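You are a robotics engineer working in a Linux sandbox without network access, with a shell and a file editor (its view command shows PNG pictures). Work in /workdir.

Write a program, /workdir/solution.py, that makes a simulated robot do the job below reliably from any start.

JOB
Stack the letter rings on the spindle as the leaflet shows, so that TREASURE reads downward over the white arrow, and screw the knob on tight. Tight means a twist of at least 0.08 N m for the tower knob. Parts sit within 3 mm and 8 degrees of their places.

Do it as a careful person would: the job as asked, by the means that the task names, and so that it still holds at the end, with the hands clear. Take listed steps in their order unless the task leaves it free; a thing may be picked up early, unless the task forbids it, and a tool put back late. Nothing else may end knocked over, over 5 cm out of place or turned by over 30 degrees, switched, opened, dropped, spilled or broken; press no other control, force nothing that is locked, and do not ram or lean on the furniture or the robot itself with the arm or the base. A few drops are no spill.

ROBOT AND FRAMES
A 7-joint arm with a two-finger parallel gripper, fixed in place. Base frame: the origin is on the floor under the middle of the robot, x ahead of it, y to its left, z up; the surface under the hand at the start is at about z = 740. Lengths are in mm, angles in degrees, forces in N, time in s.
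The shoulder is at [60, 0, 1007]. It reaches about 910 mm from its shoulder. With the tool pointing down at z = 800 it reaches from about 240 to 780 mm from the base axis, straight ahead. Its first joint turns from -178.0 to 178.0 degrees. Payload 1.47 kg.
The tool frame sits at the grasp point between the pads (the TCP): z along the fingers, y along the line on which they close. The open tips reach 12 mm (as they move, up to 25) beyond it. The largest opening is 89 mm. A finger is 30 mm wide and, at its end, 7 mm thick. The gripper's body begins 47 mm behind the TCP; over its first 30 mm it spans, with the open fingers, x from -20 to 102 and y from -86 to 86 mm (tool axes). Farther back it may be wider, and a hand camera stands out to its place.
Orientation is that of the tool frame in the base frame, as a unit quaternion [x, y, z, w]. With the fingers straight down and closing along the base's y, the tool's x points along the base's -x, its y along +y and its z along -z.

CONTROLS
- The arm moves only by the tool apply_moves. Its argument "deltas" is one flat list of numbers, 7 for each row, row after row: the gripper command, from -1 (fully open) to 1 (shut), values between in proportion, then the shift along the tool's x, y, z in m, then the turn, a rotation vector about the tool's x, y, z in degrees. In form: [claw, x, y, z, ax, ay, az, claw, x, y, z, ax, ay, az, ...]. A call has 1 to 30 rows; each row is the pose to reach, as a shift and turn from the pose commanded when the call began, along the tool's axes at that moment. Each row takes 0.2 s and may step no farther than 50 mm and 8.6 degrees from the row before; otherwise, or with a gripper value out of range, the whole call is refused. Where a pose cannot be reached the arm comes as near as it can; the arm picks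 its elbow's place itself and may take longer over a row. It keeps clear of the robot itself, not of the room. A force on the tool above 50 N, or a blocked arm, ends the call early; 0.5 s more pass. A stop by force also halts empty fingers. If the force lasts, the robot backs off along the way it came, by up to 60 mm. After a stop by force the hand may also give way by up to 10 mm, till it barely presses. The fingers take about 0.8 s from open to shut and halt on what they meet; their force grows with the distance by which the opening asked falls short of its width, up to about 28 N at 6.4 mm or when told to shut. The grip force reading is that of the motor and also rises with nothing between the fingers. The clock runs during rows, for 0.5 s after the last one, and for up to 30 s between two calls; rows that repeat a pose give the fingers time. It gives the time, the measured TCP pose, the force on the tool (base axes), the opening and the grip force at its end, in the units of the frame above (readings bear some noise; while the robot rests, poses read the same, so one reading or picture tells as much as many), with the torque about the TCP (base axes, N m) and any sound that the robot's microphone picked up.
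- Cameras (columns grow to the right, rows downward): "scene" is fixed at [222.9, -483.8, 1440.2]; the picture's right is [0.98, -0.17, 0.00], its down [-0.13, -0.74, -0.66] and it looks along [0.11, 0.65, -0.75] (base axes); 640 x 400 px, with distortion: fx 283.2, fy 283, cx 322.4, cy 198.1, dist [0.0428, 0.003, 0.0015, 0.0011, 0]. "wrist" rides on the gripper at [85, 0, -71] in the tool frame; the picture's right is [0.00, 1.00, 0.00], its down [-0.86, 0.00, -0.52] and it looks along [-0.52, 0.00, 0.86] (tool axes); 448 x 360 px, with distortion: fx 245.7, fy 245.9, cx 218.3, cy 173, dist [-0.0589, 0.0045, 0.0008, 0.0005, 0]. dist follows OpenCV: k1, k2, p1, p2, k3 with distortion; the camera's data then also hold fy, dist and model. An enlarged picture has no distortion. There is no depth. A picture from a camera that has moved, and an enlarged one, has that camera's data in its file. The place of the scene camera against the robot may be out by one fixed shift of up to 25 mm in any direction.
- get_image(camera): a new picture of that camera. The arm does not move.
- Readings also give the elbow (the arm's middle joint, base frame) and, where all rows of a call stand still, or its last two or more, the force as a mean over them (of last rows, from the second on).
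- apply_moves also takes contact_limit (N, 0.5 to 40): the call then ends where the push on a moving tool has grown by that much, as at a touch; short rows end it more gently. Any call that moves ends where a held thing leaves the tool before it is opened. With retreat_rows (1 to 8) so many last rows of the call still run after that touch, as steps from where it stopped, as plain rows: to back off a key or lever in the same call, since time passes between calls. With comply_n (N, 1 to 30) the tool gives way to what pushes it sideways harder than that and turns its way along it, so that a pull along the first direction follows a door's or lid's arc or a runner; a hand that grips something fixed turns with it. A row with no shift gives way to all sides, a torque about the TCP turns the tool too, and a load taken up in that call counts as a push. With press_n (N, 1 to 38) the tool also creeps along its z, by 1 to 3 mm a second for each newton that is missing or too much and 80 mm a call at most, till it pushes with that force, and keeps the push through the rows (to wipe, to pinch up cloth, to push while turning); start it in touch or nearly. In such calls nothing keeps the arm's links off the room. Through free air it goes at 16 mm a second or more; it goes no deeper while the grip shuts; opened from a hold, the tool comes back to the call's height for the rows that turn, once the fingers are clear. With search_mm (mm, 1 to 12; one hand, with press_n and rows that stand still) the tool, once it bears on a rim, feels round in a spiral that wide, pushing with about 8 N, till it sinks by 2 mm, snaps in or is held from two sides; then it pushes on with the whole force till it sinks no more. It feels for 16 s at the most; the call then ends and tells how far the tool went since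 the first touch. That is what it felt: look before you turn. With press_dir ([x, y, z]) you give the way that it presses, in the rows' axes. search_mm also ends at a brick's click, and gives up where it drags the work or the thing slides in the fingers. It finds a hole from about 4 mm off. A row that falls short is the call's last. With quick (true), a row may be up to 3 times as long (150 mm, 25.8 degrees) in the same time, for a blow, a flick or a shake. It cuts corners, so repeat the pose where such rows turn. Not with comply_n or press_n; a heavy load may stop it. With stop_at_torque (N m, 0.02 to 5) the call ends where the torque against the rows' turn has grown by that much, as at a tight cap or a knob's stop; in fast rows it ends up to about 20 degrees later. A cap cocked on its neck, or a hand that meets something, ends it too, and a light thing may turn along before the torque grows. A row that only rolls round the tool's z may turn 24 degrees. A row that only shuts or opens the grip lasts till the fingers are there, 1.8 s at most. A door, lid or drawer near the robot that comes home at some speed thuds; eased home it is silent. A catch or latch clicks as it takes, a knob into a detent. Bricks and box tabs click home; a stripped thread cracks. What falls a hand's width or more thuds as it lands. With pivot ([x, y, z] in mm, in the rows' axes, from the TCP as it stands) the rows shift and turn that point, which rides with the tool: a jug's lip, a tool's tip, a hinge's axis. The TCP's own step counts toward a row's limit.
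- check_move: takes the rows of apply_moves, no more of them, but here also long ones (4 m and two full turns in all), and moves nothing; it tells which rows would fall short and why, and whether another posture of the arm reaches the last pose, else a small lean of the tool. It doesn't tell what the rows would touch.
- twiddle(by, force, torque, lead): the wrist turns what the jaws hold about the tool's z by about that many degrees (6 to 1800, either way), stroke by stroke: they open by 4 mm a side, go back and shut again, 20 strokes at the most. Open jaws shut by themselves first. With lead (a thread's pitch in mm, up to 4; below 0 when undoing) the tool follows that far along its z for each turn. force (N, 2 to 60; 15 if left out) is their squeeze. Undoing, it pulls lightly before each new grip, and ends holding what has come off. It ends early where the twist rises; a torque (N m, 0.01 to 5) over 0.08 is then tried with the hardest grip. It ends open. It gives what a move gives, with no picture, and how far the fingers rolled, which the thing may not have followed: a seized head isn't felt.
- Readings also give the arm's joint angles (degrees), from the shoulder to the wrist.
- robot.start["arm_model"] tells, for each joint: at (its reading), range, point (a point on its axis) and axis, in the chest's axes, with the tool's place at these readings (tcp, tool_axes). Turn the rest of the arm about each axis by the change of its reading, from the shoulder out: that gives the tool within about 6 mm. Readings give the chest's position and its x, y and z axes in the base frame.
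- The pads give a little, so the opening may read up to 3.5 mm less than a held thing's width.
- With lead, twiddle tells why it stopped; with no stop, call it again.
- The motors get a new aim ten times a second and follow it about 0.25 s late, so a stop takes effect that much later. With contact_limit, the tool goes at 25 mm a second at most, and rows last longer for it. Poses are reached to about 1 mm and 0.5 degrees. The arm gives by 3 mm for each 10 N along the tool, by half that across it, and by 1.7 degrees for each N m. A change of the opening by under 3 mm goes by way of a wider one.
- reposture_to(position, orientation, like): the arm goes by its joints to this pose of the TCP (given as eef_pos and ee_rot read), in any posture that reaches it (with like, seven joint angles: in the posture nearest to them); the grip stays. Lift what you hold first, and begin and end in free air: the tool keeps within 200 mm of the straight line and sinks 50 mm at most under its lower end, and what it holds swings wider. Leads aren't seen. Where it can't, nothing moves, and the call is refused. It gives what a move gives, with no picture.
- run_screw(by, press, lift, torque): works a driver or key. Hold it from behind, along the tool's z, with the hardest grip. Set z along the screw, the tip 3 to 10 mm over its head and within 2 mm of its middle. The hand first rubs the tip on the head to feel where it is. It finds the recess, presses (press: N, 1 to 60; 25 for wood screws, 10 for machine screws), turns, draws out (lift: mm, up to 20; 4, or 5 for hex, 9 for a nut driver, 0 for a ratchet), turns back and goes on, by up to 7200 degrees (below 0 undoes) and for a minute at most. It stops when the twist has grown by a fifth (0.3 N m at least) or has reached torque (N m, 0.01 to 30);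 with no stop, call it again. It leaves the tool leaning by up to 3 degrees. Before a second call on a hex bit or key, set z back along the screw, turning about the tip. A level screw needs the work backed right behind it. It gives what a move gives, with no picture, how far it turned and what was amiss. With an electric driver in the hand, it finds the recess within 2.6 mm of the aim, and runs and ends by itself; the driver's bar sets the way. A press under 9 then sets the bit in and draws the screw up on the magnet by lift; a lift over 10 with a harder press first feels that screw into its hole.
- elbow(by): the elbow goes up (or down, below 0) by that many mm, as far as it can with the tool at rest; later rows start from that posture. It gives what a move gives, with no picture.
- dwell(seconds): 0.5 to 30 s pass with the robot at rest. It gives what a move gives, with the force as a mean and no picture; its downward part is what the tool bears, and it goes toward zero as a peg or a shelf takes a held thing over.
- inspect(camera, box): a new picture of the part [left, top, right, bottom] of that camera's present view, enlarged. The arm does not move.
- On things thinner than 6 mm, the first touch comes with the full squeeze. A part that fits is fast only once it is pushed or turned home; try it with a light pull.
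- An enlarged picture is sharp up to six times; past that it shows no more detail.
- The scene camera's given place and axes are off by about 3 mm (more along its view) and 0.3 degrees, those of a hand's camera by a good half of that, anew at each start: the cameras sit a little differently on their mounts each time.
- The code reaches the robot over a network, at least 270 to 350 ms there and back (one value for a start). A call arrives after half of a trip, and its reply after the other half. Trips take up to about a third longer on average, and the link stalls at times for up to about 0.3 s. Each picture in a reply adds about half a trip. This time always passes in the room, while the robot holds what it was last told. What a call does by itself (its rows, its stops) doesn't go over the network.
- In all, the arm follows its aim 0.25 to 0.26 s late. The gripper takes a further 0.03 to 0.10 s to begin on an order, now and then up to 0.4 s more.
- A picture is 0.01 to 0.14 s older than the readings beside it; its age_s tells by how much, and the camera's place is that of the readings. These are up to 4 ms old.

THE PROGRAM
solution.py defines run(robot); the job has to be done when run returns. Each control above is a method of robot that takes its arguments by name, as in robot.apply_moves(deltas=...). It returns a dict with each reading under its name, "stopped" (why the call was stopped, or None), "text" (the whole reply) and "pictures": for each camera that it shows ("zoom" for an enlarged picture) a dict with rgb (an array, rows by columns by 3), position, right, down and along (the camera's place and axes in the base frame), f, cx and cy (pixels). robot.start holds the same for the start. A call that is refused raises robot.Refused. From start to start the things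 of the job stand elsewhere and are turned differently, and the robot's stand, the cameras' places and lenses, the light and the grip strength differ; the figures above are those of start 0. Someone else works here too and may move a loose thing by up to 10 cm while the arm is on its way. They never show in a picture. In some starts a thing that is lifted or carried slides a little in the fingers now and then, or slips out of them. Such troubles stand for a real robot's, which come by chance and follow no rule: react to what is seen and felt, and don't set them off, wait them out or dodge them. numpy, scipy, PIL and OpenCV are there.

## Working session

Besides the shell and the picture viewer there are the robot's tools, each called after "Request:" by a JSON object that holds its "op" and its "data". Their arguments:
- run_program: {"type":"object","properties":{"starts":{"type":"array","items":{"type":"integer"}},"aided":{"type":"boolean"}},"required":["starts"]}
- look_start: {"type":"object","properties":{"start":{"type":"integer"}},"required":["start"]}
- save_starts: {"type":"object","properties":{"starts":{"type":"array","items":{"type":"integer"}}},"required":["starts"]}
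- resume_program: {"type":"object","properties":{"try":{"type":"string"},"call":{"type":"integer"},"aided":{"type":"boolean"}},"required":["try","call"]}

Start 0 reads:
t: 0.0
eef_pos: [453.6, 281.7, 991.0]
ee_rot: [0.0, 1.0, 0.0, 0.0]
contact_force: [0.9, -0.9, 0.0]
moment: [-0.03, -0.03, 0.0]
opening: 88.9
finger_force: 0.0
joint angles: [25.9, 1.9, 9.9, 110.8, -0.4, 67.4, -144.1]
elbow: [113.0, 34.9, 1298.9]
chest position: [0.0, -0.1, 1007.1]
chest axes: [[1.0, 0.0, 0.0], [0.0, 1.0, 0.0], [0.0, 0.0, 1.0]]
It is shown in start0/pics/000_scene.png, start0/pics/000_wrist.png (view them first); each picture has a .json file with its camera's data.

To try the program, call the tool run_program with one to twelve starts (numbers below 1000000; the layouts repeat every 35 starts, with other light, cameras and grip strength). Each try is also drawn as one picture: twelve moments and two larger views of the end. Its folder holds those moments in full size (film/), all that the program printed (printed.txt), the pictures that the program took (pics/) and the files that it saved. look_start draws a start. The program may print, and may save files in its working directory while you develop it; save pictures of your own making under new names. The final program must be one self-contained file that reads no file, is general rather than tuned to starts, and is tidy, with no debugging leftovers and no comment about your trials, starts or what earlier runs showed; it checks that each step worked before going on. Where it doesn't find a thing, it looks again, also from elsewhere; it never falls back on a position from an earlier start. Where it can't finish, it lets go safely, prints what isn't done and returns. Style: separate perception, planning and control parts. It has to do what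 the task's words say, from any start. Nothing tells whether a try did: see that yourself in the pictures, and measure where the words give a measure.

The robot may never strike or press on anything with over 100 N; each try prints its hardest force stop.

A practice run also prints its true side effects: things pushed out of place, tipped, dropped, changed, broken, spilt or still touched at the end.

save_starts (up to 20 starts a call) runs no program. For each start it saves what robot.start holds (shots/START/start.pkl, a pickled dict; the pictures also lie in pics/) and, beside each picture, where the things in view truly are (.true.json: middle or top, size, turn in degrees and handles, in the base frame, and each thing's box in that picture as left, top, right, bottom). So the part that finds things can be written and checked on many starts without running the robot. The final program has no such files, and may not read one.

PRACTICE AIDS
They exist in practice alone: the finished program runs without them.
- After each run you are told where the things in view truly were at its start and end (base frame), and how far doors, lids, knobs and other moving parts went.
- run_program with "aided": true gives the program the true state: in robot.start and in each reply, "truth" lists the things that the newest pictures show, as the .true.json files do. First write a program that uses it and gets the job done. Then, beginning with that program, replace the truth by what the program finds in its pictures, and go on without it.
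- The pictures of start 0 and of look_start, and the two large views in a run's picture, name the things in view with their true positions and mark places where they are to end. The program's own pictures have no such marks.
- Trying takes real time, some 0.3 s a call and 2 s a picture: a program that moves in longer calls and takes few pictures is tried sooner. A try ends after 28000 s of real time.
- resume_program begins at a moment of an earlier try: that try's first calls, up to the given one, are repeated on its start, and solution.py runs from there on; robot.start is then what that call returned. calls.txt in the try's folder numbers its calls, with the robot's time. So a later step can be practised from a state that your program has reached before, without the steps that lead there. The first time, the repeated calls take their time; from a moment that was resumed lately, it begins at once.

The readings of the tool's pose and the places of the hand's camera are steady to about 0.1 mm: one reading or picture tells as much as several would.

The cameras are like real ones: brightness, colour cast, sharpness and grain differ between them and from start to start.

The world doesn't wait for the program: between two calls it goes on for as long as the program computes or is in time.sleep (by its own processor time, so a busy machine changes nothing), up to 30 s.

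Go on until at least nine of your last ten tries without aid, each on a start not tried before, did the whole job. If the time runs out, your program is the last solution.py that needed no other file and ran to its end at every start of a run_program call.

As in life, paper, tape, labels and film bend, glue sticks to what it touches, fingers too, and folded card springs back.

```bash
cd /workdir; ls -laR . | head -50; cat start0/pics/*.json; nproc; free -g; python3 -V
```

```text
.:
total 16
drwxr-xr-x  4 agent agent 4096 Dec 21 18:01 .
drwxr-xr-x 22 root  root  4096 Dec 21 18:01 ..
drwxr-xr-x  2 agent agent 4096 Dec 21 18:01 pics
drwxr-xr-x  3 agent agent 4096 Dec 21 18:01 start0

./pics:
total 8
drwxr-xr-x 2 agent agent 4096 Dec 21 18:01 .
drwxr-xr-x 4 agent agent 4096 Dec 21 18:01 ..

./start0:
total 12
drwxr-xr-x 3 agent agent 4096 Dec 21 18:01 .
drwxr-xr-x 4 agent agent 4096 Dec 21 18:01 ..
drwxr-xr-x 2 agent agent 4096 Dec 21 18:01 pics

./start0/pics:
total 552
drwxr-xr-x 2 agent agent   4096 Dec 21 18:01 .
drwxr-xr-x 3 agent agent   4096 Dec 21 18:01 ..
-rw-r--r-- 1 agent agent    273 Jan  1  1970 000_scene.json
-rw-r--r-- 1 agent agent 333315 Jan  1  1970 000_scene.png
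-rw-r--r-- 1 agent agent    271 Jan  1  1970 000_wrist.json
-rw-r--r-- 1 agent agent 210870 Jan  1  1970 000_wrist.png
{"position": [222.9, -483.8, 1440.2], "right": [0.9846, -0.1747, 0.0], "down": [-0.1317, -0.7425, -0.6567], "along": [0.1147, 0.6466, -0.7541], "f": 283.2, "cx": 322.4, "cy": 198.1, "fy": 283.0, "dist": [0.0428, 0.003, 0.0015, 0.0011, 0], "model": "radial", "age_s": 0.098}{"position": [368.7, 281.5, 1061.8], "right": [-0.0001, 1.0, -0.0003], "down": [0.8548, 0.0003, 0.519], "along": [0.519, -0.0003, -0.8548], "f": 245.7, "cx": 218.3, "cy": 173.0, "fy": 245.9, "dist": [-0.0589, 0.0045, 0.0008, 0.0005, 0], "model": "radial", "age_s": 0.084}2
               total        used        free      shared  buff/cache   available
Mem:               3           0           3           0           0           3
Swap:              0           0           0
Python 3.13.15
```

View /workdir/start0/pics/000_scene.png

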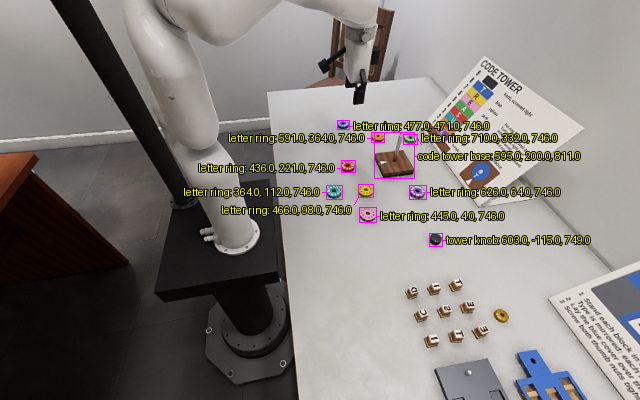

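View /workdir/start0/pics/000_wrist.png

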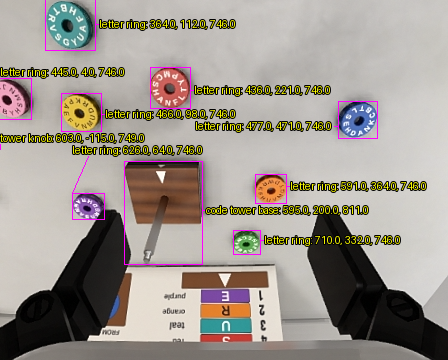

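Request:
{"op": "save_starts", "data": {"starts": [0,1,2,3,4,5,6,7,8,9,10,11,12,13,14,15,16,17,18,19]}}

```text
shots/0: start.pkl, pics/000_scene.true.json, pics/000_wrist.true.json
shots/1: start.pkl, pics/000_scene.true.json, pics/000_wrist.true.json
shots/2: start.pkl, pics/000_scene.true.json, pics/000_wrist.true.json
shots/3: start.pkl, pics/000_scene.true.json, pics/000_wrist.true.json
shots/4: start.pkl, pics/000_scene.true.json, pics/000_wrist.true.json
shots/5: start.pkl, pics/000_scene.true.json, pics/000_wrist.true.json
shots/6: start.pkl, pics/000_scene.true.json, pics/000_wrist.true.json
shots/7: start.pkl, pics/000_scene.true.json, pics/000_wrist.true.json
shots/8: start.pkl, pics/000_scene.true.json, pics/000_wrist.true.json
shots/9: start.pkl, pics/000_scene.true.json, pics/000_wrist.true.json
shots/10: start.pkl, pics/000_scene.true.json, pics/000_wrist.true.json
shots/11: start.pkl, pics/000_scene.true.json, pics/000_wrist.true.json
shots/12: start.pkl, pics/000_scene.true.json, pics/000_wrist.true.json
shots/13: start.pkl, pics/000_scene.true.json, pics/000_wrist.true.json
shots/14: start.pkl, pics/000_scene.true.json, pics/000_wrist.true.json
shots/15: start.pkl, pics/000_scene.true.json, pics/000_wrist.true.json
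shots/16: start.pkl, pics/000_scene.true.json, pics/000_wrist.true.json
shots/17: start.pkl, pics/000_scene.true.json, pics/000_wrist.true.json
shots/18: start.pkl, pics/000_scene.true.json, pics/000_wrist.true.json
shots/19: start.pkl, pics/000_scene.true.json, pics/000_wrist.true.json
```

```bash
cd /workdir; ls -R shots | head -30; cat shots/0/pics/*.true.json; python3 -c "
import pickle
d=pickle.load(open('shots/0/start.pkl','rb'))
for k,v in d.items():
    if k=='pictures':
        for c,p in v.items(): print(c,{a:(b.shape if a=='rgb' else b) for a,b in p.items()})
    else: print(k,v)
"; pip list 2>/dev/null
```

```text
shots:
0
1
10
11
12
13
14
15
16
17
18
19
2
3
4
5
6
7
8
9

shots/0:
pics
start.pkl

shots/0/pics:
000_scene.json
000_scene.png
000_scene.true.json
{"time_s": 0.0, "things": [{"name": "letter ring", "centre": [626.0, 64.0, 746.0], "size": [48.0, 48.0, 13.0], "yaw": 75.0, "tilt": 0, "foot_top_z": [740.0, 753.0], "box": [409, 185, 426, 199]}, {"name": "letter ring", "centre": [591.0, 364.0, 746.0], "size": [48.0, 48.0, 13.0], "yaw": -49.0, "tilt": 0, "foot_top_z": [740.0, 753.0], "box": [371, 132, 384, 142]}, {"name": "letter ring", "centre": [364.0, 112.0, 746.0], "size": [48.0, 48.0, 13.0], "yaw": 136.0, "tilt": 0, "foot_top_z": [740.0, 753.0], "box": [326, 185, 342, 199]}, {"name": "letter ring", "centre": [436.0, 221.0, 746.0], "size": [48.0, 48.0, 13.0], "yaw": -20.0, "tilt": 0, "foot_top_z": [740.0, 753.0], "box": [341, 160, 355, 172]}, {"name": "letter ring", "centre": [710.0, 332.0, 746.0], "size": [48.0, 48.0, 13.0], "yaw": 87.0, "tilt": 0, "foot_top_z": [740.0, 753.0], "box": [403, 134, 417, 144]}, {"name": "letter ring", "centre": [445.0, 4.0, 746.0], "size": [48.0, 48.0, 13.0], "yaw": 26.0, "tilt": 0, "foot_top_z": [740.0, 753.0], "box": [359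, 207, 376, 222]}, {"name": "letter ring", "centre": [466.0, 98.0, 746.0], "size": [48.0, 48.0, 13.0], "yaw": -133.0, "tilt": 0, "foot_top_z": [740.0, 753.0], "box": [358, 184, 373, 197]}, {"name": "letter ring", "centre": [477.0, 471.0, 746.0], "size": [48.0, 48.0, 13.0], "yaw": -86.0, "tilt": 0, "foot_top_z": [740.0, 753.0], "box": [337, 120, 349, 129]}, {"name": "tower knob", "centre": [603.0, -115.0, 749.0], "size": [30.0, 30.0, 18.0], "yaw": 5.0, "tilt": 0, "foot_top_z": [740.0, 758.0], "box": [429, 233, 442, 246]}, {"name": "code tower base", "centre": [595.0, 200.0, 811.0], "size": [106.0, 106.0, 142.0], "yaw": -90.0, "tilt": 0, "foot_top_z": [740.0, 882.0], "box": [374, 132, 414, 178]}]}{"time_s": 0.0, "things": [{"name": "letter ring", "centre": [626.0, 64.0, 746.0], "size": [48.0, 48.0, 13.0], "yaw": 75.0, "tilt": 0, "foot_top_z": [740.0, 753.0], "box": [72, 193, 104, 219]}, {"name": "letter ring", "centre": [591.0, 364.0, 746.0], "size": [48.0, 48.0, 13.0], "yaw": -49.0, "tilt": 0, "foot_top_z": [740.0, 753.0], "box": [255, 174, 286, 203]}, {"name": "letter ring", "centre": [364.0, 112.0, 746.0], "size": [48.0, 48.0, 13.0], "yaw": 136.0, "tilt": 0, "foot_top_z": [740.0, 753.0], "box": [45, -1, 95, 50]}, {"name": "letter ring", "centre": [436.0, 221.0, 746.0], "size": [48.0, 48.0, 13.0], "yaw": -20.0, "tilt": 0, "foot_top_z": [740.0, 753.0], "box": [150, 67, 190, 108]}, {"name": "letter ring", "centre": [710.0, 332.0, 746.0], "size": [48.0, 48.0, 13.0], "yaw": 87.0, "tilt": 0, "foot_top_z": [740.0, 753.0], "box": [233, 230, 260, 254]}, {"name": "letter ring", "centre": [445.0, 4.0, 746.0], "size": [48.0, 48.0, 13.0], "yaw": 26.0, "tilt": 0, "foot_top_z": [740.0, 753.0], "box": [-12, 78, 31, 119]}, {"name": "letter ring", "centre": [466.0, 98.0, 746.0], "size":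 [48.0, 48.0, 13.0], "yaw": -133.0, "tilt": 0, "foot_top_z": [740.0, 753.0], "box": [61, 93, 101, 131]}, {"name": "letter ring", "centre": [477.0, 471.0, 746.0], "size": [48.0, 48.0, 13.0], "yaw": -86.0, "tilt": 0, "foot_top_z": [740.0, 753.0], "box": [338, 101, 377, 138]}, {"name": "tower knob", "centre": [603.0, -115.0, 749.0], "size": [30.0, 30.0, 18.0], "yaw": 5.0, "tilt": 0, "foot_top_z": [740.0, 758.0], "box": [-24, 185, -4, 206]}, {"name": "code tower base", "centre": [595.0, 200.0, 811.0], "size": [106.0, 106.0, 142.0], "yaw": -90.0, "tilt": 0, "foot_top_z": [740.0, 882.0], "box": [124, 161, 202, 264]}]}stopped None
text t: 0.0
eef_pos: [453.6, 281.7, 991.0]
ee_rot: [0.0, 1.0, 0.0, 0.0]
contact_force: [0.9, -0.9, 0.0]
moment: [-0.03, -0.03, 0.0]
opening: 88.9
finger_force: 0.0
joint angles: [25.9, 1.9, 9.9, 110.8, -0.4, 67.4, -144.1]
elbow: [113.0, 34.9, 1298.9]
chest position: [0.0, -0.1, 1007.1]
chest axes: [[1.0, 0.0, 0.0], [0.0, 1.0, 0.0], [0.0, 0.0, 1.0]]
t 0.0
eef_pos [453.6, 281.7, 991.0]
ee_rot [0.0, 1.0, 0.0, 0.0]
contact_force [0.9, -0.9, 0.0]
moment [-0.03, -0.03, 0.0]
opening 88.9
finger_force 0.0
joint angles [25.9, 1.9, 9.9, 110.8, -0.4, 67.4, -144.1]
elbow [113.0, 34.9, 1298.9]
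chest position [0.0, -0.1, 1007.1]
chest axes [[1.0, 0.0, 0.0], [0.0, 1.0, 0.0], [0.0, 0.0, 1.0]]
scene {'position': array([ 222.9, -483.8, 1440.2]), 'right': array([ 0.9846, -0.1747,  0.    ]), 'down': array([-0.1317, -0.7425, -0.6567]), 'along': array([ 0.1147,  0.6466, -0.7541]), 'f': 283.2, 'cx': 322.4, 'cy': 198.1, 'fy': 283.0, 'dist': array([0.0428, 0.003 , 0.0015, 0.0011, 0.    ]), 'model': 'radial', 'age_s': 0.098, 'rgb': (400, 640, 3)}
wrist {'position': array([ 368.7,  281.5, 1061.8]), 'right': array([-1.e-04,  1.e+00, -3.e-04]), 'down': array([8.548e-01, 3.000e-04, 5.190e-01]), 'along': array([ 5.190e-01, -3.000e-04, -8.548e-01]), 'f': 245.7, 'cx': 218.3, 'cy': 173.0, 'fy': 245.9, 'dist': array([-0.0589,  0.0045,  0.0008,  0.0005,  0.    ]), 'model': 'radial', 'age_s': 0.084, 'rgb': (360, 448, 3)}
arm_model {'at': [25.86, 1.9, 9.88, 110.78, -0.4, 67.36, -144.11], 'range': [[-175.0, 175.0], [-116.0, 118.0], [-175.0, 175.0], [-3.0, 181.0], [-175.0, 175.0], [-95.0, 178.0], [-175.0, 175.0]], 'point': [[60.0, 0.0, 0.0], [60.0, 0.0, 0.0], [68.7, 4.2, 292.8], [111.3, 34.9, 291.1], [391.9, 237.2, 230.8], [391.9, 237.2, 230.8], [453.6, 281.7, 133.8]], 'axis': [[0.0, 0.0, 1.0], [-0.4361, 0.8999, 0.0], [0.0298, 0.0145, 0.9995], [-0.584, 0.8118, 0.0057], [0.7479, 0.5407, -0.3851], [-0.5862, 0.8102, -0.0007], [0.0004, -0.0006, -1.0]], 'slides': [False, False, False, False, False, False, False], 'tcp': [453.6, 281.6, -16.0], 'tool_axes': [[-1.0, 0.0001, -0.0004], [0.0001, 1.0, -0.0006], [0.0004, -0.0006, -1.0]]}
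```

Request:
{"op": "save_starts", "data": {"starts": [20,21,22,23,24,25,26,27,28,29,30,31,32,33,34]}}

```text
shots/20: start.pkl, pics/000_scene.true.json, pics/000_wrist.true.json
shots/21: start.pkl, pics/000_scene.true.json, pics/000_wrist.true.json
shots/22: start.pkl, pics/000_scene.true.json, pics/000_wrist.true.json
shots/23: start.pkl, pics/000_scene.true.json, pics/000_wrist.true.json
shots/24: start.pkl, pics/000_scene.true.json, pics/000_wrist.true.json
shots/25: start.pkl, pics/000_scene.true.json, pics/000_wrist.true.json
shots/26: start.pkl, pics/000_scene.true.json, pics/000_wrist.true.json
shots/27: start.pkl, pics/000_scene.true.json, pics/000_wrist.true.json
shots/28: start.pkl, pics/000_scene.true.json, pics/000_wrist.true.json
shots/29: start.pkl, pics/000_scene.true.json, pics/000_wrist.true.json
shots/30: start.pkl, pics/000_scene.true.json, pics/000_wrist.true.json
shots/31: start.pkl, pics/000_scene.true.json, pics/000_wrist.true.json
shots/32: start.pkl, pics/000_scene.true.json, pics/000_wrist.true.json
shots/33: start.pkl, pics/000_scene.true.json, pics/000_wrist.true.json
shots/34: start.pkl, pics/000_scene.true.json, pics/000_wrist.true.json
```

View /workdir/pics/m0.png

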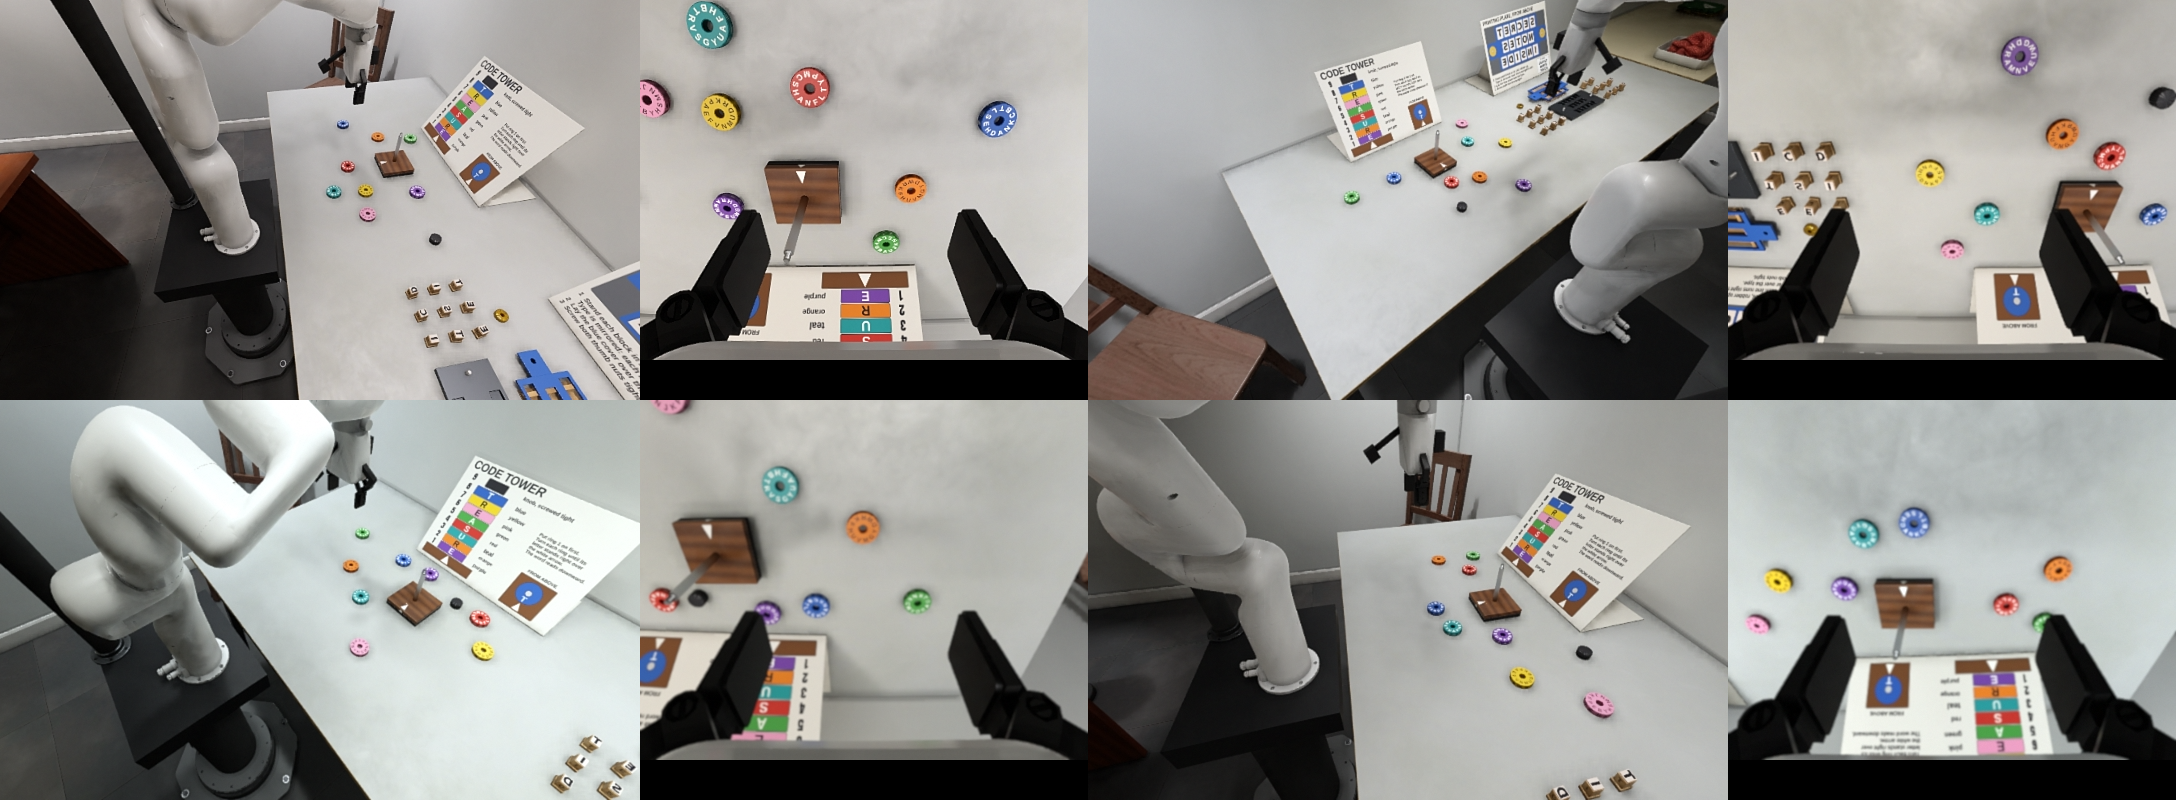

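```bash
cd /workdir; python3 -c "
from PIL import Image
for k in range(0,35,4):
  W=Image.new('RGB',(1088*2,800))
  for j in range(4):
    i=k+j
    if i>34: break
    W.paste(Image.open(f'shots/{i}/pics/000_scene.png'),((j%2)*1088,(j//2)*400))
    W.paste(Image.open(f'shots/{i}/pics/000_wrist.png'),((j%2)*1088+640,(j//2)*400))
  W.save(f'pics/m{k}.png')
for k in range(4,35,16):
  W=Image.new('RGB',(640*3,400*4))
  for j in range(12):
    i=k+j
    if i>34: break
    W.paste(Image.open(f'shots/{i}/pics/000_scene.png'),((j%3)*640,(j//3)*400))
  W.save(f'pics/s{k}.png')
"
python3 - <<'E'
import json,pickle,numpy as np
for i in range(35):
    d=pickle.load(open(f'shots/{i}/start.pkl','rb'))
    T={}
    for c in ('scene','wrist'):
        for t in json.load(open(f'shots/{i}/pics/000_{c}.true.json'))['things']:
            T[tuple(t['centre'])]=t
    b=[t for t in T.values() if 'base' in t['name']]
    k=[t for t in T.values() if 'knob' in t['name']]
    r=[t for t in T.values() if 'ring' in t['name']]
    rc=np.array([t['centre'] for t in r])
    P=np.array([t['centre'][:2] for t in r+k])
    D=np.linalg.norm(P[:,None]-P[None],axis=2)+np.eye(len(P))*999
    print(i,d['eef_pos'],d['ee_rot'],d['chest position'],'base',[(t['centre'],t['yaw'],t['size'],t['foot_top_z']) for t in b],'knob',[t['centre'] for t in k],len(r),{tuple(t['size']) for t in r},'r',np.hypot(P[:,0],P[:,1]).min().round(),np.hypot(P[:,0],P[:,1]).max().round(),'mind',D.min().round(), 'tobase',np.linalg.norm(P-b[0]['centre'][:2],axis=1).min().round(),np.linalg.norm(P-b[0]['centre'][:2],axis=1).max().round(),{t['name'] for t in T.values()}-{'letter ring','tower knob','code tower base'})
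E
```

```text
0 [453.6, 281.7, 991.0] [0.0, 1.0, 0.0, 0.0] [0.0, -0.1, 1007.1] base [([595.0, 200.0, 811.0], -90.0, [106.0, 106.0, 142.0], [740.0, 882.0])] knob [[603.0, -115.0, 749.0]] 8 {(48.0, 48.0, 13.0)} r 381.0 784.0 mind 96.0 tobase 139.0 315.0 set()Traceback (most recent call last):
  File "<stdin>", line 14, in <module>
IndexError: list index out of range
```

View /workdir/pics/s4.png

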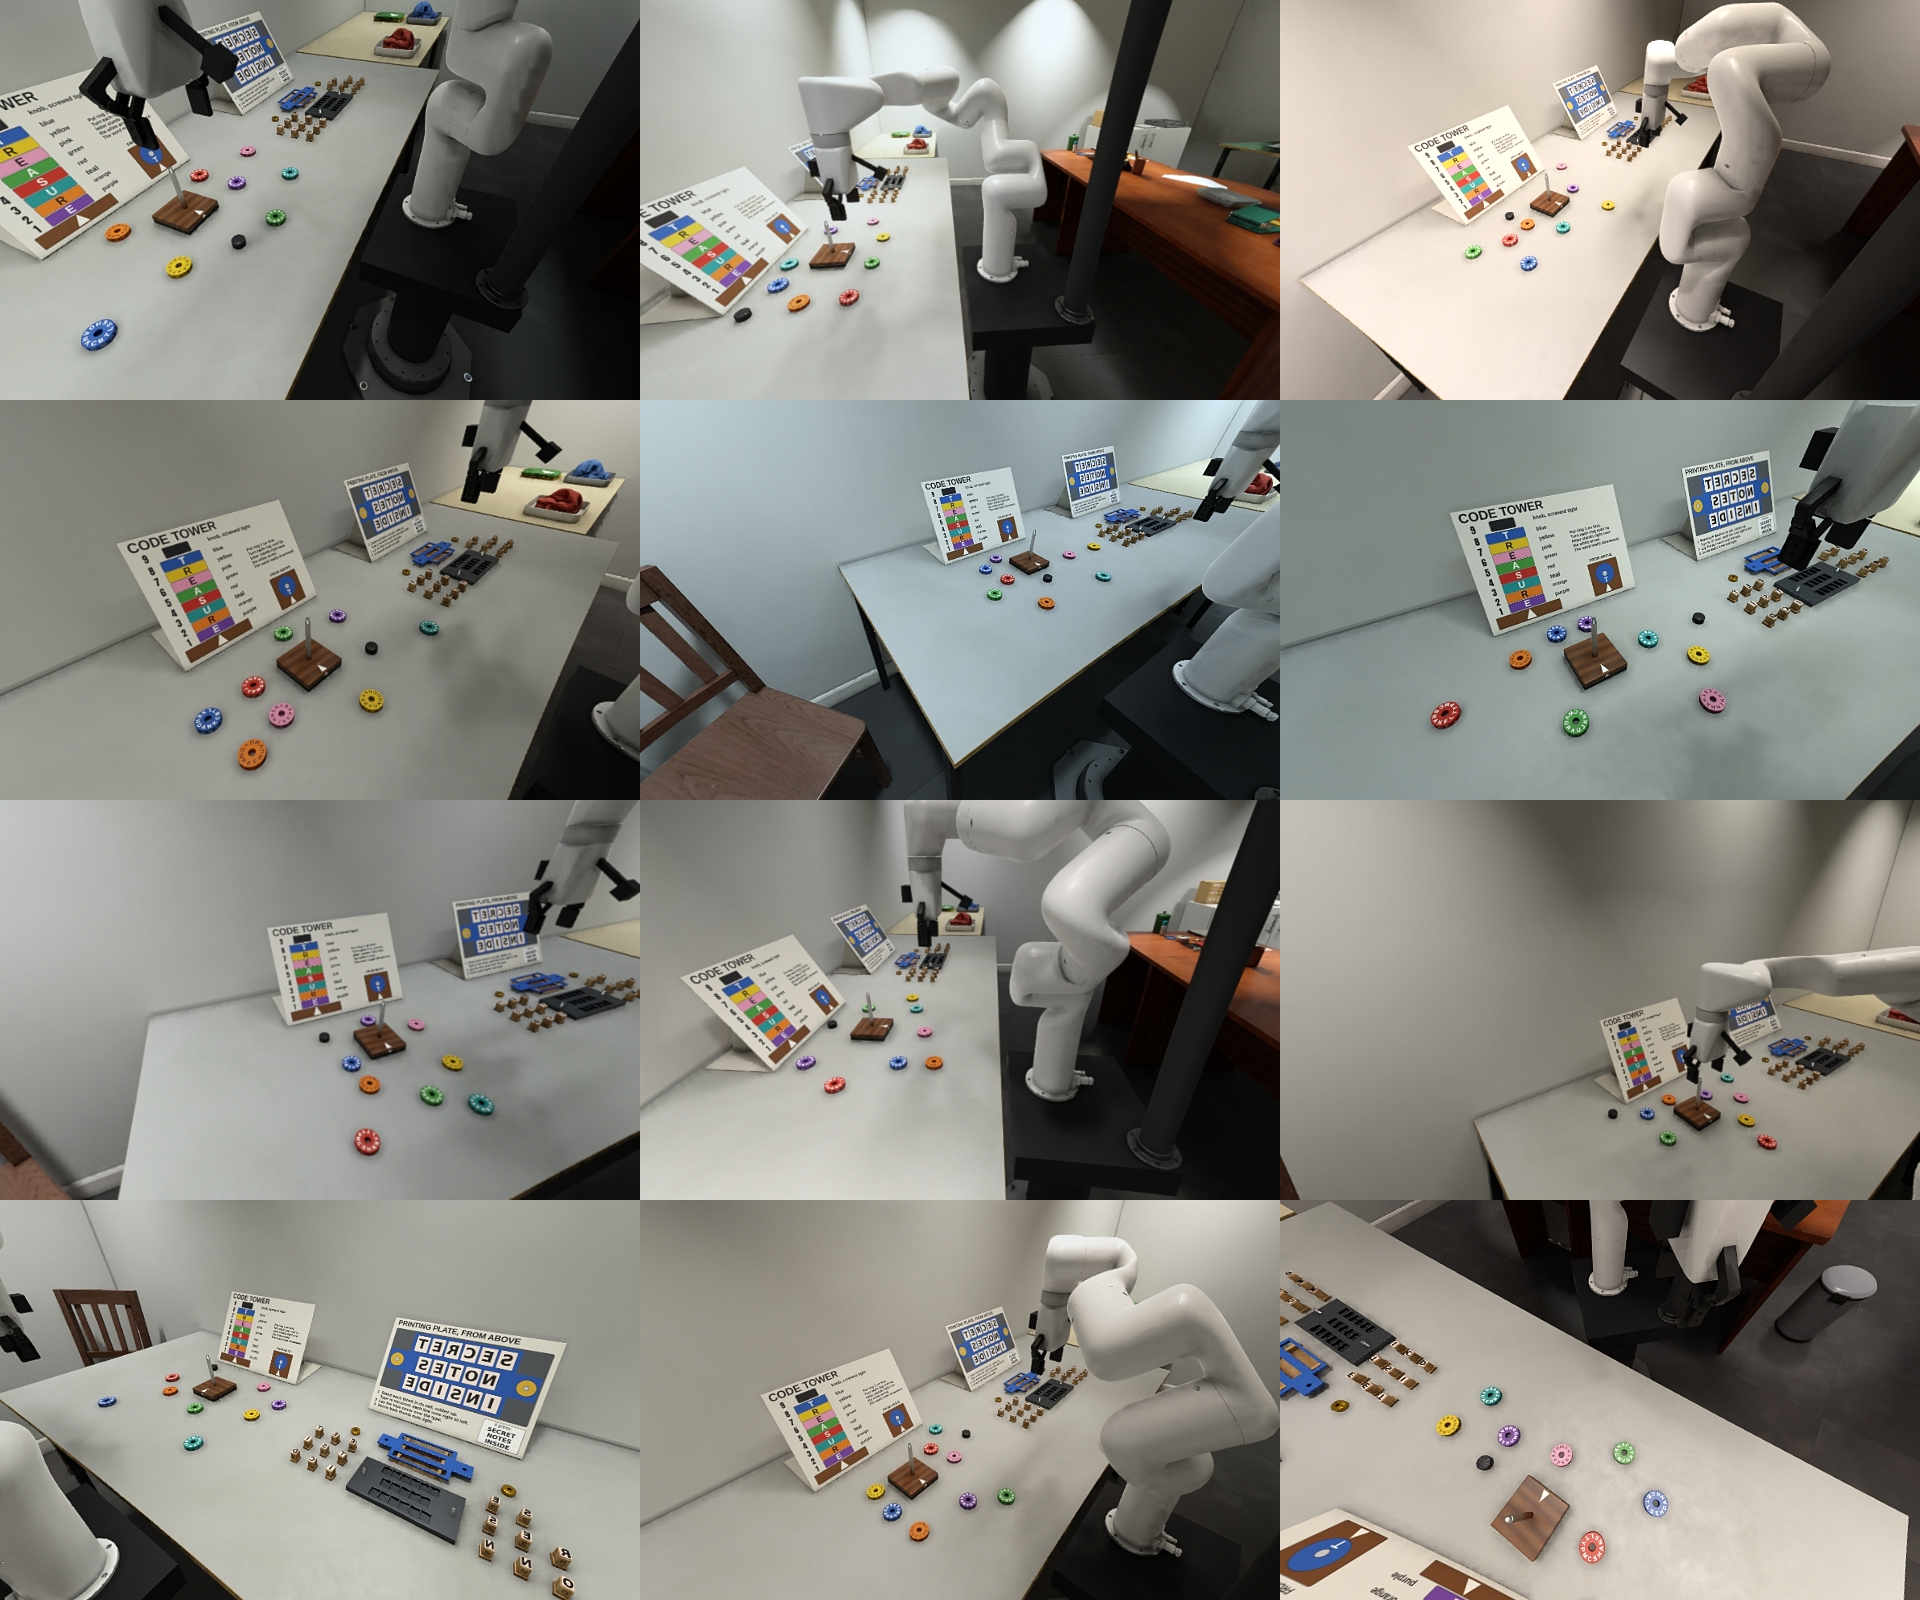

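```bash
cd /workdir; python3 - <<'E'
import json,pickle,numpy as np
for i in range(35):
    d=pickle.load(open(f'shots/{i}/start.pkl','rb'))
    T={}
    for c in ('scene','wrist'):
        for t in json.load(open(f'shots/{i}/pics/000_{c}.true.json'))['things']:
            T[tuple(t['centre'])]=t
    b=[t for t in T.values() if 'base' in t['name']]
    k=[t for t in T.values() if 'knob' in t['name']]
    r=[t for t in T.values() if 'ring' in t['name']]
    rc=np.array([t['centre'] for t in r])
    P=np.array([t['centre'][:2] for t in r+k])
    D=np.linalg.norm(P[:,None]-P[None],axis=2)+np.eye(len(P))*999
    print(i,d['eef_pos'],d['ee_rot'],d['chest position'][2],'base',[(t['centre'],t['yaw'],t['size']) for t in b],'knob',[t['centre'] for t in k],len(r),{tuple(t['size']) for t in r},'r',np.hypot(P[:,0],P[:,1]).min().round(),np.hypot(P[:,0],P[:,1]).max().round(),'mind',D.min().round(), 'tobase',b and (np.linalg.norm(P-b[0]['centre'][:2],axis=1).min().round().item(),np.linalg.norm(P-b[0]['centre'][:2],axis=1).max().round().item()),{t['name'] for t in T.values()}-{'letter ring','tower knob','code tower base'}, P.min(0),P.max(0))
E
```

```text
0 [453.6, 281.7, 991.0] [0.0, 1.0, 0.0, 0.0] 1007.1 base [([595.0, 200.0, 811.0], -90.0, [106.0, 106.0, 142.0])] knob [[603.0, -115.0, 749.0]] 8 {(48.0, 48.0, 13.0)} r 381.0 784.0 mind 96.0 tobase (139.0, 315.0) set() [ 364. -115.] [710. 471.]
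1 [440.4, -302.2, 1032.2] [0.0, 1.0, 0.0, 0.0] 1007.0 base [] knob [[442.0, 17.0, 749.0]] 8 {(48.0, 48.0, 13.0)} r 442.0 818.0 mind 98.0 tobase [] {'type block'} [ 391. -332.] [764. 261.]
2 [515.2, 16.8, 1018.0] [0.0, 1.0, 0.0, 0.0] 1007.2 base [([595.0, -200.0, 811.0], -90.0, [106.0, 106.0, 142.0])] knob [[689.0, -271.0, 749.0]] 8 {(48.0, 48.0, 13.0)} r 439.0 774.0 mind 70.0 tobase (118.0, 335.0) set() [ 384. -403.] [723. 119.]
3 [386.1, 175.3, 1052.8] [0.0, 1.0, 0.0, 0.0] 1007.0 base [([595.0, 100.0, 811.0], -90.0, [106.0, 106.0, 142.0])] knob [[718.0, -106.0, 749.0]] 8 {(48.0, 48.0, 13.0)} r 453.0 752.0 mind 86.0 tobase (119.0, 333.0) set() [ 435. -227.] [718. 379.]
4 [388.7, 366.0, 1084.1] [0.0, 1.0, 0.0, 0.0] 1007.0 base [([595.0, 250.0, 811.0], -90.0, [106.0, 106.0, 142.0])] knob [[424.0, 279.0, 749.0]] 8 {(48.0, 48.0, 13.0)} r 429.0 781.0 mind 107.0 tobase (148.0, 300.0) set() [390. -49.] [693. 540.]
5 [459.7, 53.6, 1003.6] [0.001, 1.0, 0.0, 0.0] 1007.0 base [([595.0, -100.0, 811.0], -90.0, [106.0, 106.0, 142.0])] knob [[722.0, 119.0, 749.0]] 8 {(48.0, 48.0, 13.0)} r 464.0 732.0 mind 97.0 tobase (128.0, 253.0) set() [ 457. -337.] [722. 119.]
6 [356.7, -365.3, 997.9] [0.0, 1.0, 0.0, 0.001] 1007.0 base [([645.0, -150.0, 811.0], -90.0, [106.0, 106.0, 142.0])] knob [[727.0, -23.0, 749.0]] 8 {(48.0, 48.0, 13.0)} r 518.0 864.0 mind 84.0 tobase (127.0, 311.0) {'type block'} [ 452. -392.] [770. 155.]
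7 [456.2, -79.9, 1083.7] [0.0, 1.0, 0.0, 0.0] 1007.1 base [] knob [[523.0, 160.0, 749.0]] 8 {(48.0, 48.0, 13.0)} r 461.0 824.0 mind 85.0 tobase [] {'type block'} [435.  -9.] [720. 528.]
8 [290.3, -308.0, 994.1] [0.0, 1.0, 0.0, 0.0] 1006.9 base [] knob [[536.0, -31.0, 749.0]] 8 {(48.0, 48.0, 13.0)} r 452.0 746.0 mind 90.0 tobase [] {'type block'} [ 436. -371.] [745. 179.]
9 [380.4, 93.5, 1086.1] [0.0, 1.0, 0.0, 0.0] 1006.9 base [([595.0, 300.0, 811.0], -90.0, [106.0, 106.0, 142.0])] knob [[578.0, -3.0, 749.0]] 8 {(48.0, 48.0, 13.0)} r 420.0 872.0 mind 82.0 tobase (120.0, 306.0) {'type block'} [395.  -3.] [715. 604.]
10 [460.9, -45.2, 1079.8] [0.0, 1.0, 0.0, 0.0] 1007.0 base [] knob [[670.0, 383.0, 749.0]] 8 {(48.0, 48.0, 13.0)} r 371.0 772.0 mind 78.0 tobase [] {'type block'} [335. 103.] [695. 428.]
11 [376.4, -108.2, 1084.9] [0.0, 1.0, 0.0, 0.0] 1007.0 base [([595.0, -200.0, 811.0], -90.0, [106.0, 106.0, 142.0])] knob [[744.0, -225.0, 749.0]] 8 {(48.0, 48.0, 13.0)} r 370.0 777.0 mind 99.0 tobase (151.0, 273.0) set() [ 367. -454.] [744.  58.]
12 [498.1, 18.5, 996.2] [0.0, 1.0, 0.0, 0.0] 1007.0 base [([595.0, -100.0, 811.0], -90.0, [106.0, 106.0, 142.0])] knob [[749.0, 125.0, 749.0]] 8 {(48.0, 48.0, 13.0)} r 439.0 761.0 mind 91.0 tobase (105.0, 277.0) {'leaflet'} [ 404. -368.] [749. 125.]
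13 [227.2, 456.8, 988.8] [0.0, 1.0, 0.0, 0.0] 1007.0 base [] knob [[711.0, 450.0, 749.0]] 8 {(48.0, 48.0, 13.0)} r 393.0 841.0 mind 96.0 tobase [] set() [354.  48.] [711. 535.]
14 [364.9, -31.8, 1097.0] [0.0, 1.0, 0.0, 0.0] 1007.1 base [] knob [[612.0, -12.0, 749.0]] 8 {(48.0, 48.0, 13.0)} r 372.0 729.0 mind 87.0 tobase [] {'type block'} [351. -12.] [714. 362.]
15 [54.4, 403.4, 1037.1] [0.0, 1.0, 0.0, 0.0] 1007.0 base [] knob [[444.0, 511.0, 749.0]] 8 {(48.0, 48.0, 13.0)} r 556.0 855.0 mind 72.0 tobase [] set() [103. 348.] [528. 811.]
16 [355.3, -356.7, 1079.9] [0.0, 1.0, 0.0, 0.0] 1007.2 base [] knob [[664.0, -306.0, 749.0]] 8 {(48.0, 48.0, 13.0)} r 487.0 758.0 mind 77.0 tobase [] {'type block'} [ 487. -369.] [748. 211.]
17 [144.9, -420.4, 1083.6] [0.0, 1.0, 0.0, 0.0] 1007.0 base [] knob [[481.0, -432.0, 749.0]] 8 {(48.0, 48.0, 13.0)} r 475.0 741.0 mind 81.0 tobase [] set() [ 432. -526.] [616.  65.]
18 [314.0, 309.6, 992.5] [0.0, 1.0, 0.0, 0.0] 1007.0 base [([595.0, 300.0, 811.0], -90.0, [106.0, 106.0, 142.0])] knob [[583.0, 111.0, 749.0]] 8 {(48.0, 48.0, 13.0)} r 517.0 807.0 mind 80.0 tobase (115.0, 325.0) set() [470.  25.] [768. 583.]
19 [364.5, 117.7, 1014.9] [0.0, 1.0, 0.0, 0.0] 1006.9 base [([595.0, 300.0, 811.0], -90.0, [106.0, 106.0, 142.0])] knob [[602.0, 106.0, 749.0]] 8 {(48.0, 48.0, 13.0)} r 469.0 857.0 mind 88.0 tobase (113.0, 339.0) {'type block'} [330. -19.] [683. 524.]
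20 [408.2, 217.5, 1067.3] [0.0, 1.0, 0.0, 0.0] 1006.7 base [([595.0, 300.0, 811.0], -90.0, [106.0, 106.0, 142.0])] knob [[655.0, 64.0, 749.0]] 8 {(48.0, 48.0, 13.0)} r 425.0 840.0 mind 99.0 tobase (107.0, 330.0) set() [377.  64.] [708. 621.]
21 [464.7, -262.8, 999.2] [0.0, 1.0, 0.0, 0.0] 1007.2 base [] knob [[762.0, 100.0, 749.0]] 8 {(48.0, 48.0, 13.0)} r 556.0 819.0 mind 70.0 tobase [] {'type block'} [512. -80.] [768. 450.]
22 [461.6, 31.1, 999.2] [0.0, 1.0, 0.0, 0.0] 1006.9 base [([595.0, 200.0, 811.0], -90.0, [106.0, 106.0, 142.0])] knob [[485.0, 56.0, 749.0]] 8 {(48.0, 48.0, 13.0)} r 386.0 808.0 mind 93.0 tobase (131.0, 326.0) {'type block'} [ 378. -109.] [698. 454.]
23 [127.8, 337.3, 994.9] [0.0, 1.0, 0.0, 0.0] 1007.1 base [] knob [[470.0, 292.0, 749.0]] 8 {(48.0, 48.0, 13.0)} r 451.0 835.0 mind 90.0 tobase [] set() [400.  90.] [704. 645.]
24 [462.9, 15.2, 1031.4] [0.0, 1.0, 0.0, 0.0] 1007.0 base [] knob [[726.0, 157.0, 749.0]] 8 {(48.0, 48.0, 13.0)} r 428.0 838.0 mind 78.0 tobase [] {'type block'} [382.  67.] [726. 444.]
25 [196.9, 303.7, 1068.1] [0.0, 1.0, 0.0, 0.0] 1006.9 base [] knob [[721.0, 198.0, 749.0]] 8 {(48.0, 48.0, 13.0)} r 446.0 806.0 mind 86.0 tobase [] set() [409. -29.] [721. 554.]
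26 [412.7, 209.3, 1046.6] [0.0, 1.0, 0.0, 0.0] 1006.9 base [([645.0, 300.0, 811.0], -90.0, [106.0, 106.0, 142.0])] knob [[721.0, 2.0, 749.0]] 8 {(48.0, 48.0, 13.0)} r 559.0 841.0 mind 92.0 tobase (142.0, 335.0) set() [468.   2.] [721. 625.]
27 [376.6, 58.3, 1089.5] [0.0, 1.0, 0.0, 0.0] 1006.8 base [([595.0, 200.0, 811.0], -90.0, [106.0, 106.0, 142.0])] knob [[667.0, 298.0, 749.0]] 8 {(48.0, 48.0, 13.0)} r 395.0 739.0 mind 93.0 tobase (122.0, 310.0) set() [355. -81.] [725. 392.]
28 [453.5, 92.4, 1036.6] [0.001, 1.0, 0.0, 0.0] 1006.9 base [([595.0, 100.0, 811.0], -90.0, [106.0, 106.0, 142.0])] knob [[582.0, -124.0, 749.0]] 8 {(48.0, 48.0, 13.0)} r 388.0 730.0 mind 98.0 tobase (113.0, 321.0) set() [ 387. -205.] [709. 328.]
29 [383.0, 13.8, 1094.9] [0.0, 1.0, 0.0, 0.0] 1006.9 base [([595.0, 100.0, 811.0], -90.0, [106.0, 106.0, 142.0])] knob [[467.0, 184.0, 749.0]] 8 {(48.0, 48.0, 13.0)} r 421.0 738.0 mind 84.0 tobase (122.0, 199.0) set() [399. -25.] [715. 299.]
30 [373.4, 118.0, 1074.1] [0.0, 1.0, 0.0, 0.0] 1007.0 base [([595.0, 200.0, 811.0], -90.0, [106.0, 106.0, 142.0])] knob [[485.0, 80.0, 749.0]] 8 {(48.0, 48.0, 13.0)} r 492.0 811.0 mind 91.0 tobase (110.0, 269.0) set() [466. -41.] [705. 468.]
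31 [454.2, -280.8, 1014.8] [0.0, 1.0, 0.0, 0.001] 1007.0 base [] knob [[655.0, -30.0, 749.0]] 8 {(48.0, 48.0, 13.0)} r 480.0 794.0 mind 111.0 tobase [] {'type block'} [435. -59.] [792. 505.]
32 [464.4, 263.4, 1021.9] [0.0, 1.0, 0.0, 0.0] 1006.9 base [([645.0, 200.0, 811.0], -90.0, [106.0, 106.0, 142.0])] knob [[743.0, 26.0, 749.0]] 8 {(48.0, 48.0, 13.0)} r 496.0 822.0 mind 75.0 tobase (136.0, 258.0) set() [482. -39.] [743. 409.]
33 [402.6, -18.8, 1097.0] [0.0, 1.0, -0.001, 0.0] 1007.0 base [([595.0, 200.0, 811.0], -90.0, [106.0, 106.0, 142.0])] knob [[725.0, 99.0, 749.0]] 8 {(48.0, 48.0, 13.0)} r 399.0 759.0 mind 68.0 tobase (133.0, 254.0) {'type block'} [388. -41.] [725. 337.]
34 [457.8, 274.5, 1016.2] [0.0, 1.0, 0.0, 0.0] 1007.0 base [([595.0, 300.0, 811.0], -90.0, [106.0, 106.0, 142.0])] knob [[564.0, -13.0, 749.0]] 8 {(48.0, 48.0, 13.0)} r 525.0 809.0 mind 99.0 tobase (113.0, 315.0) set() [450. -13.] [714. 475.]
```

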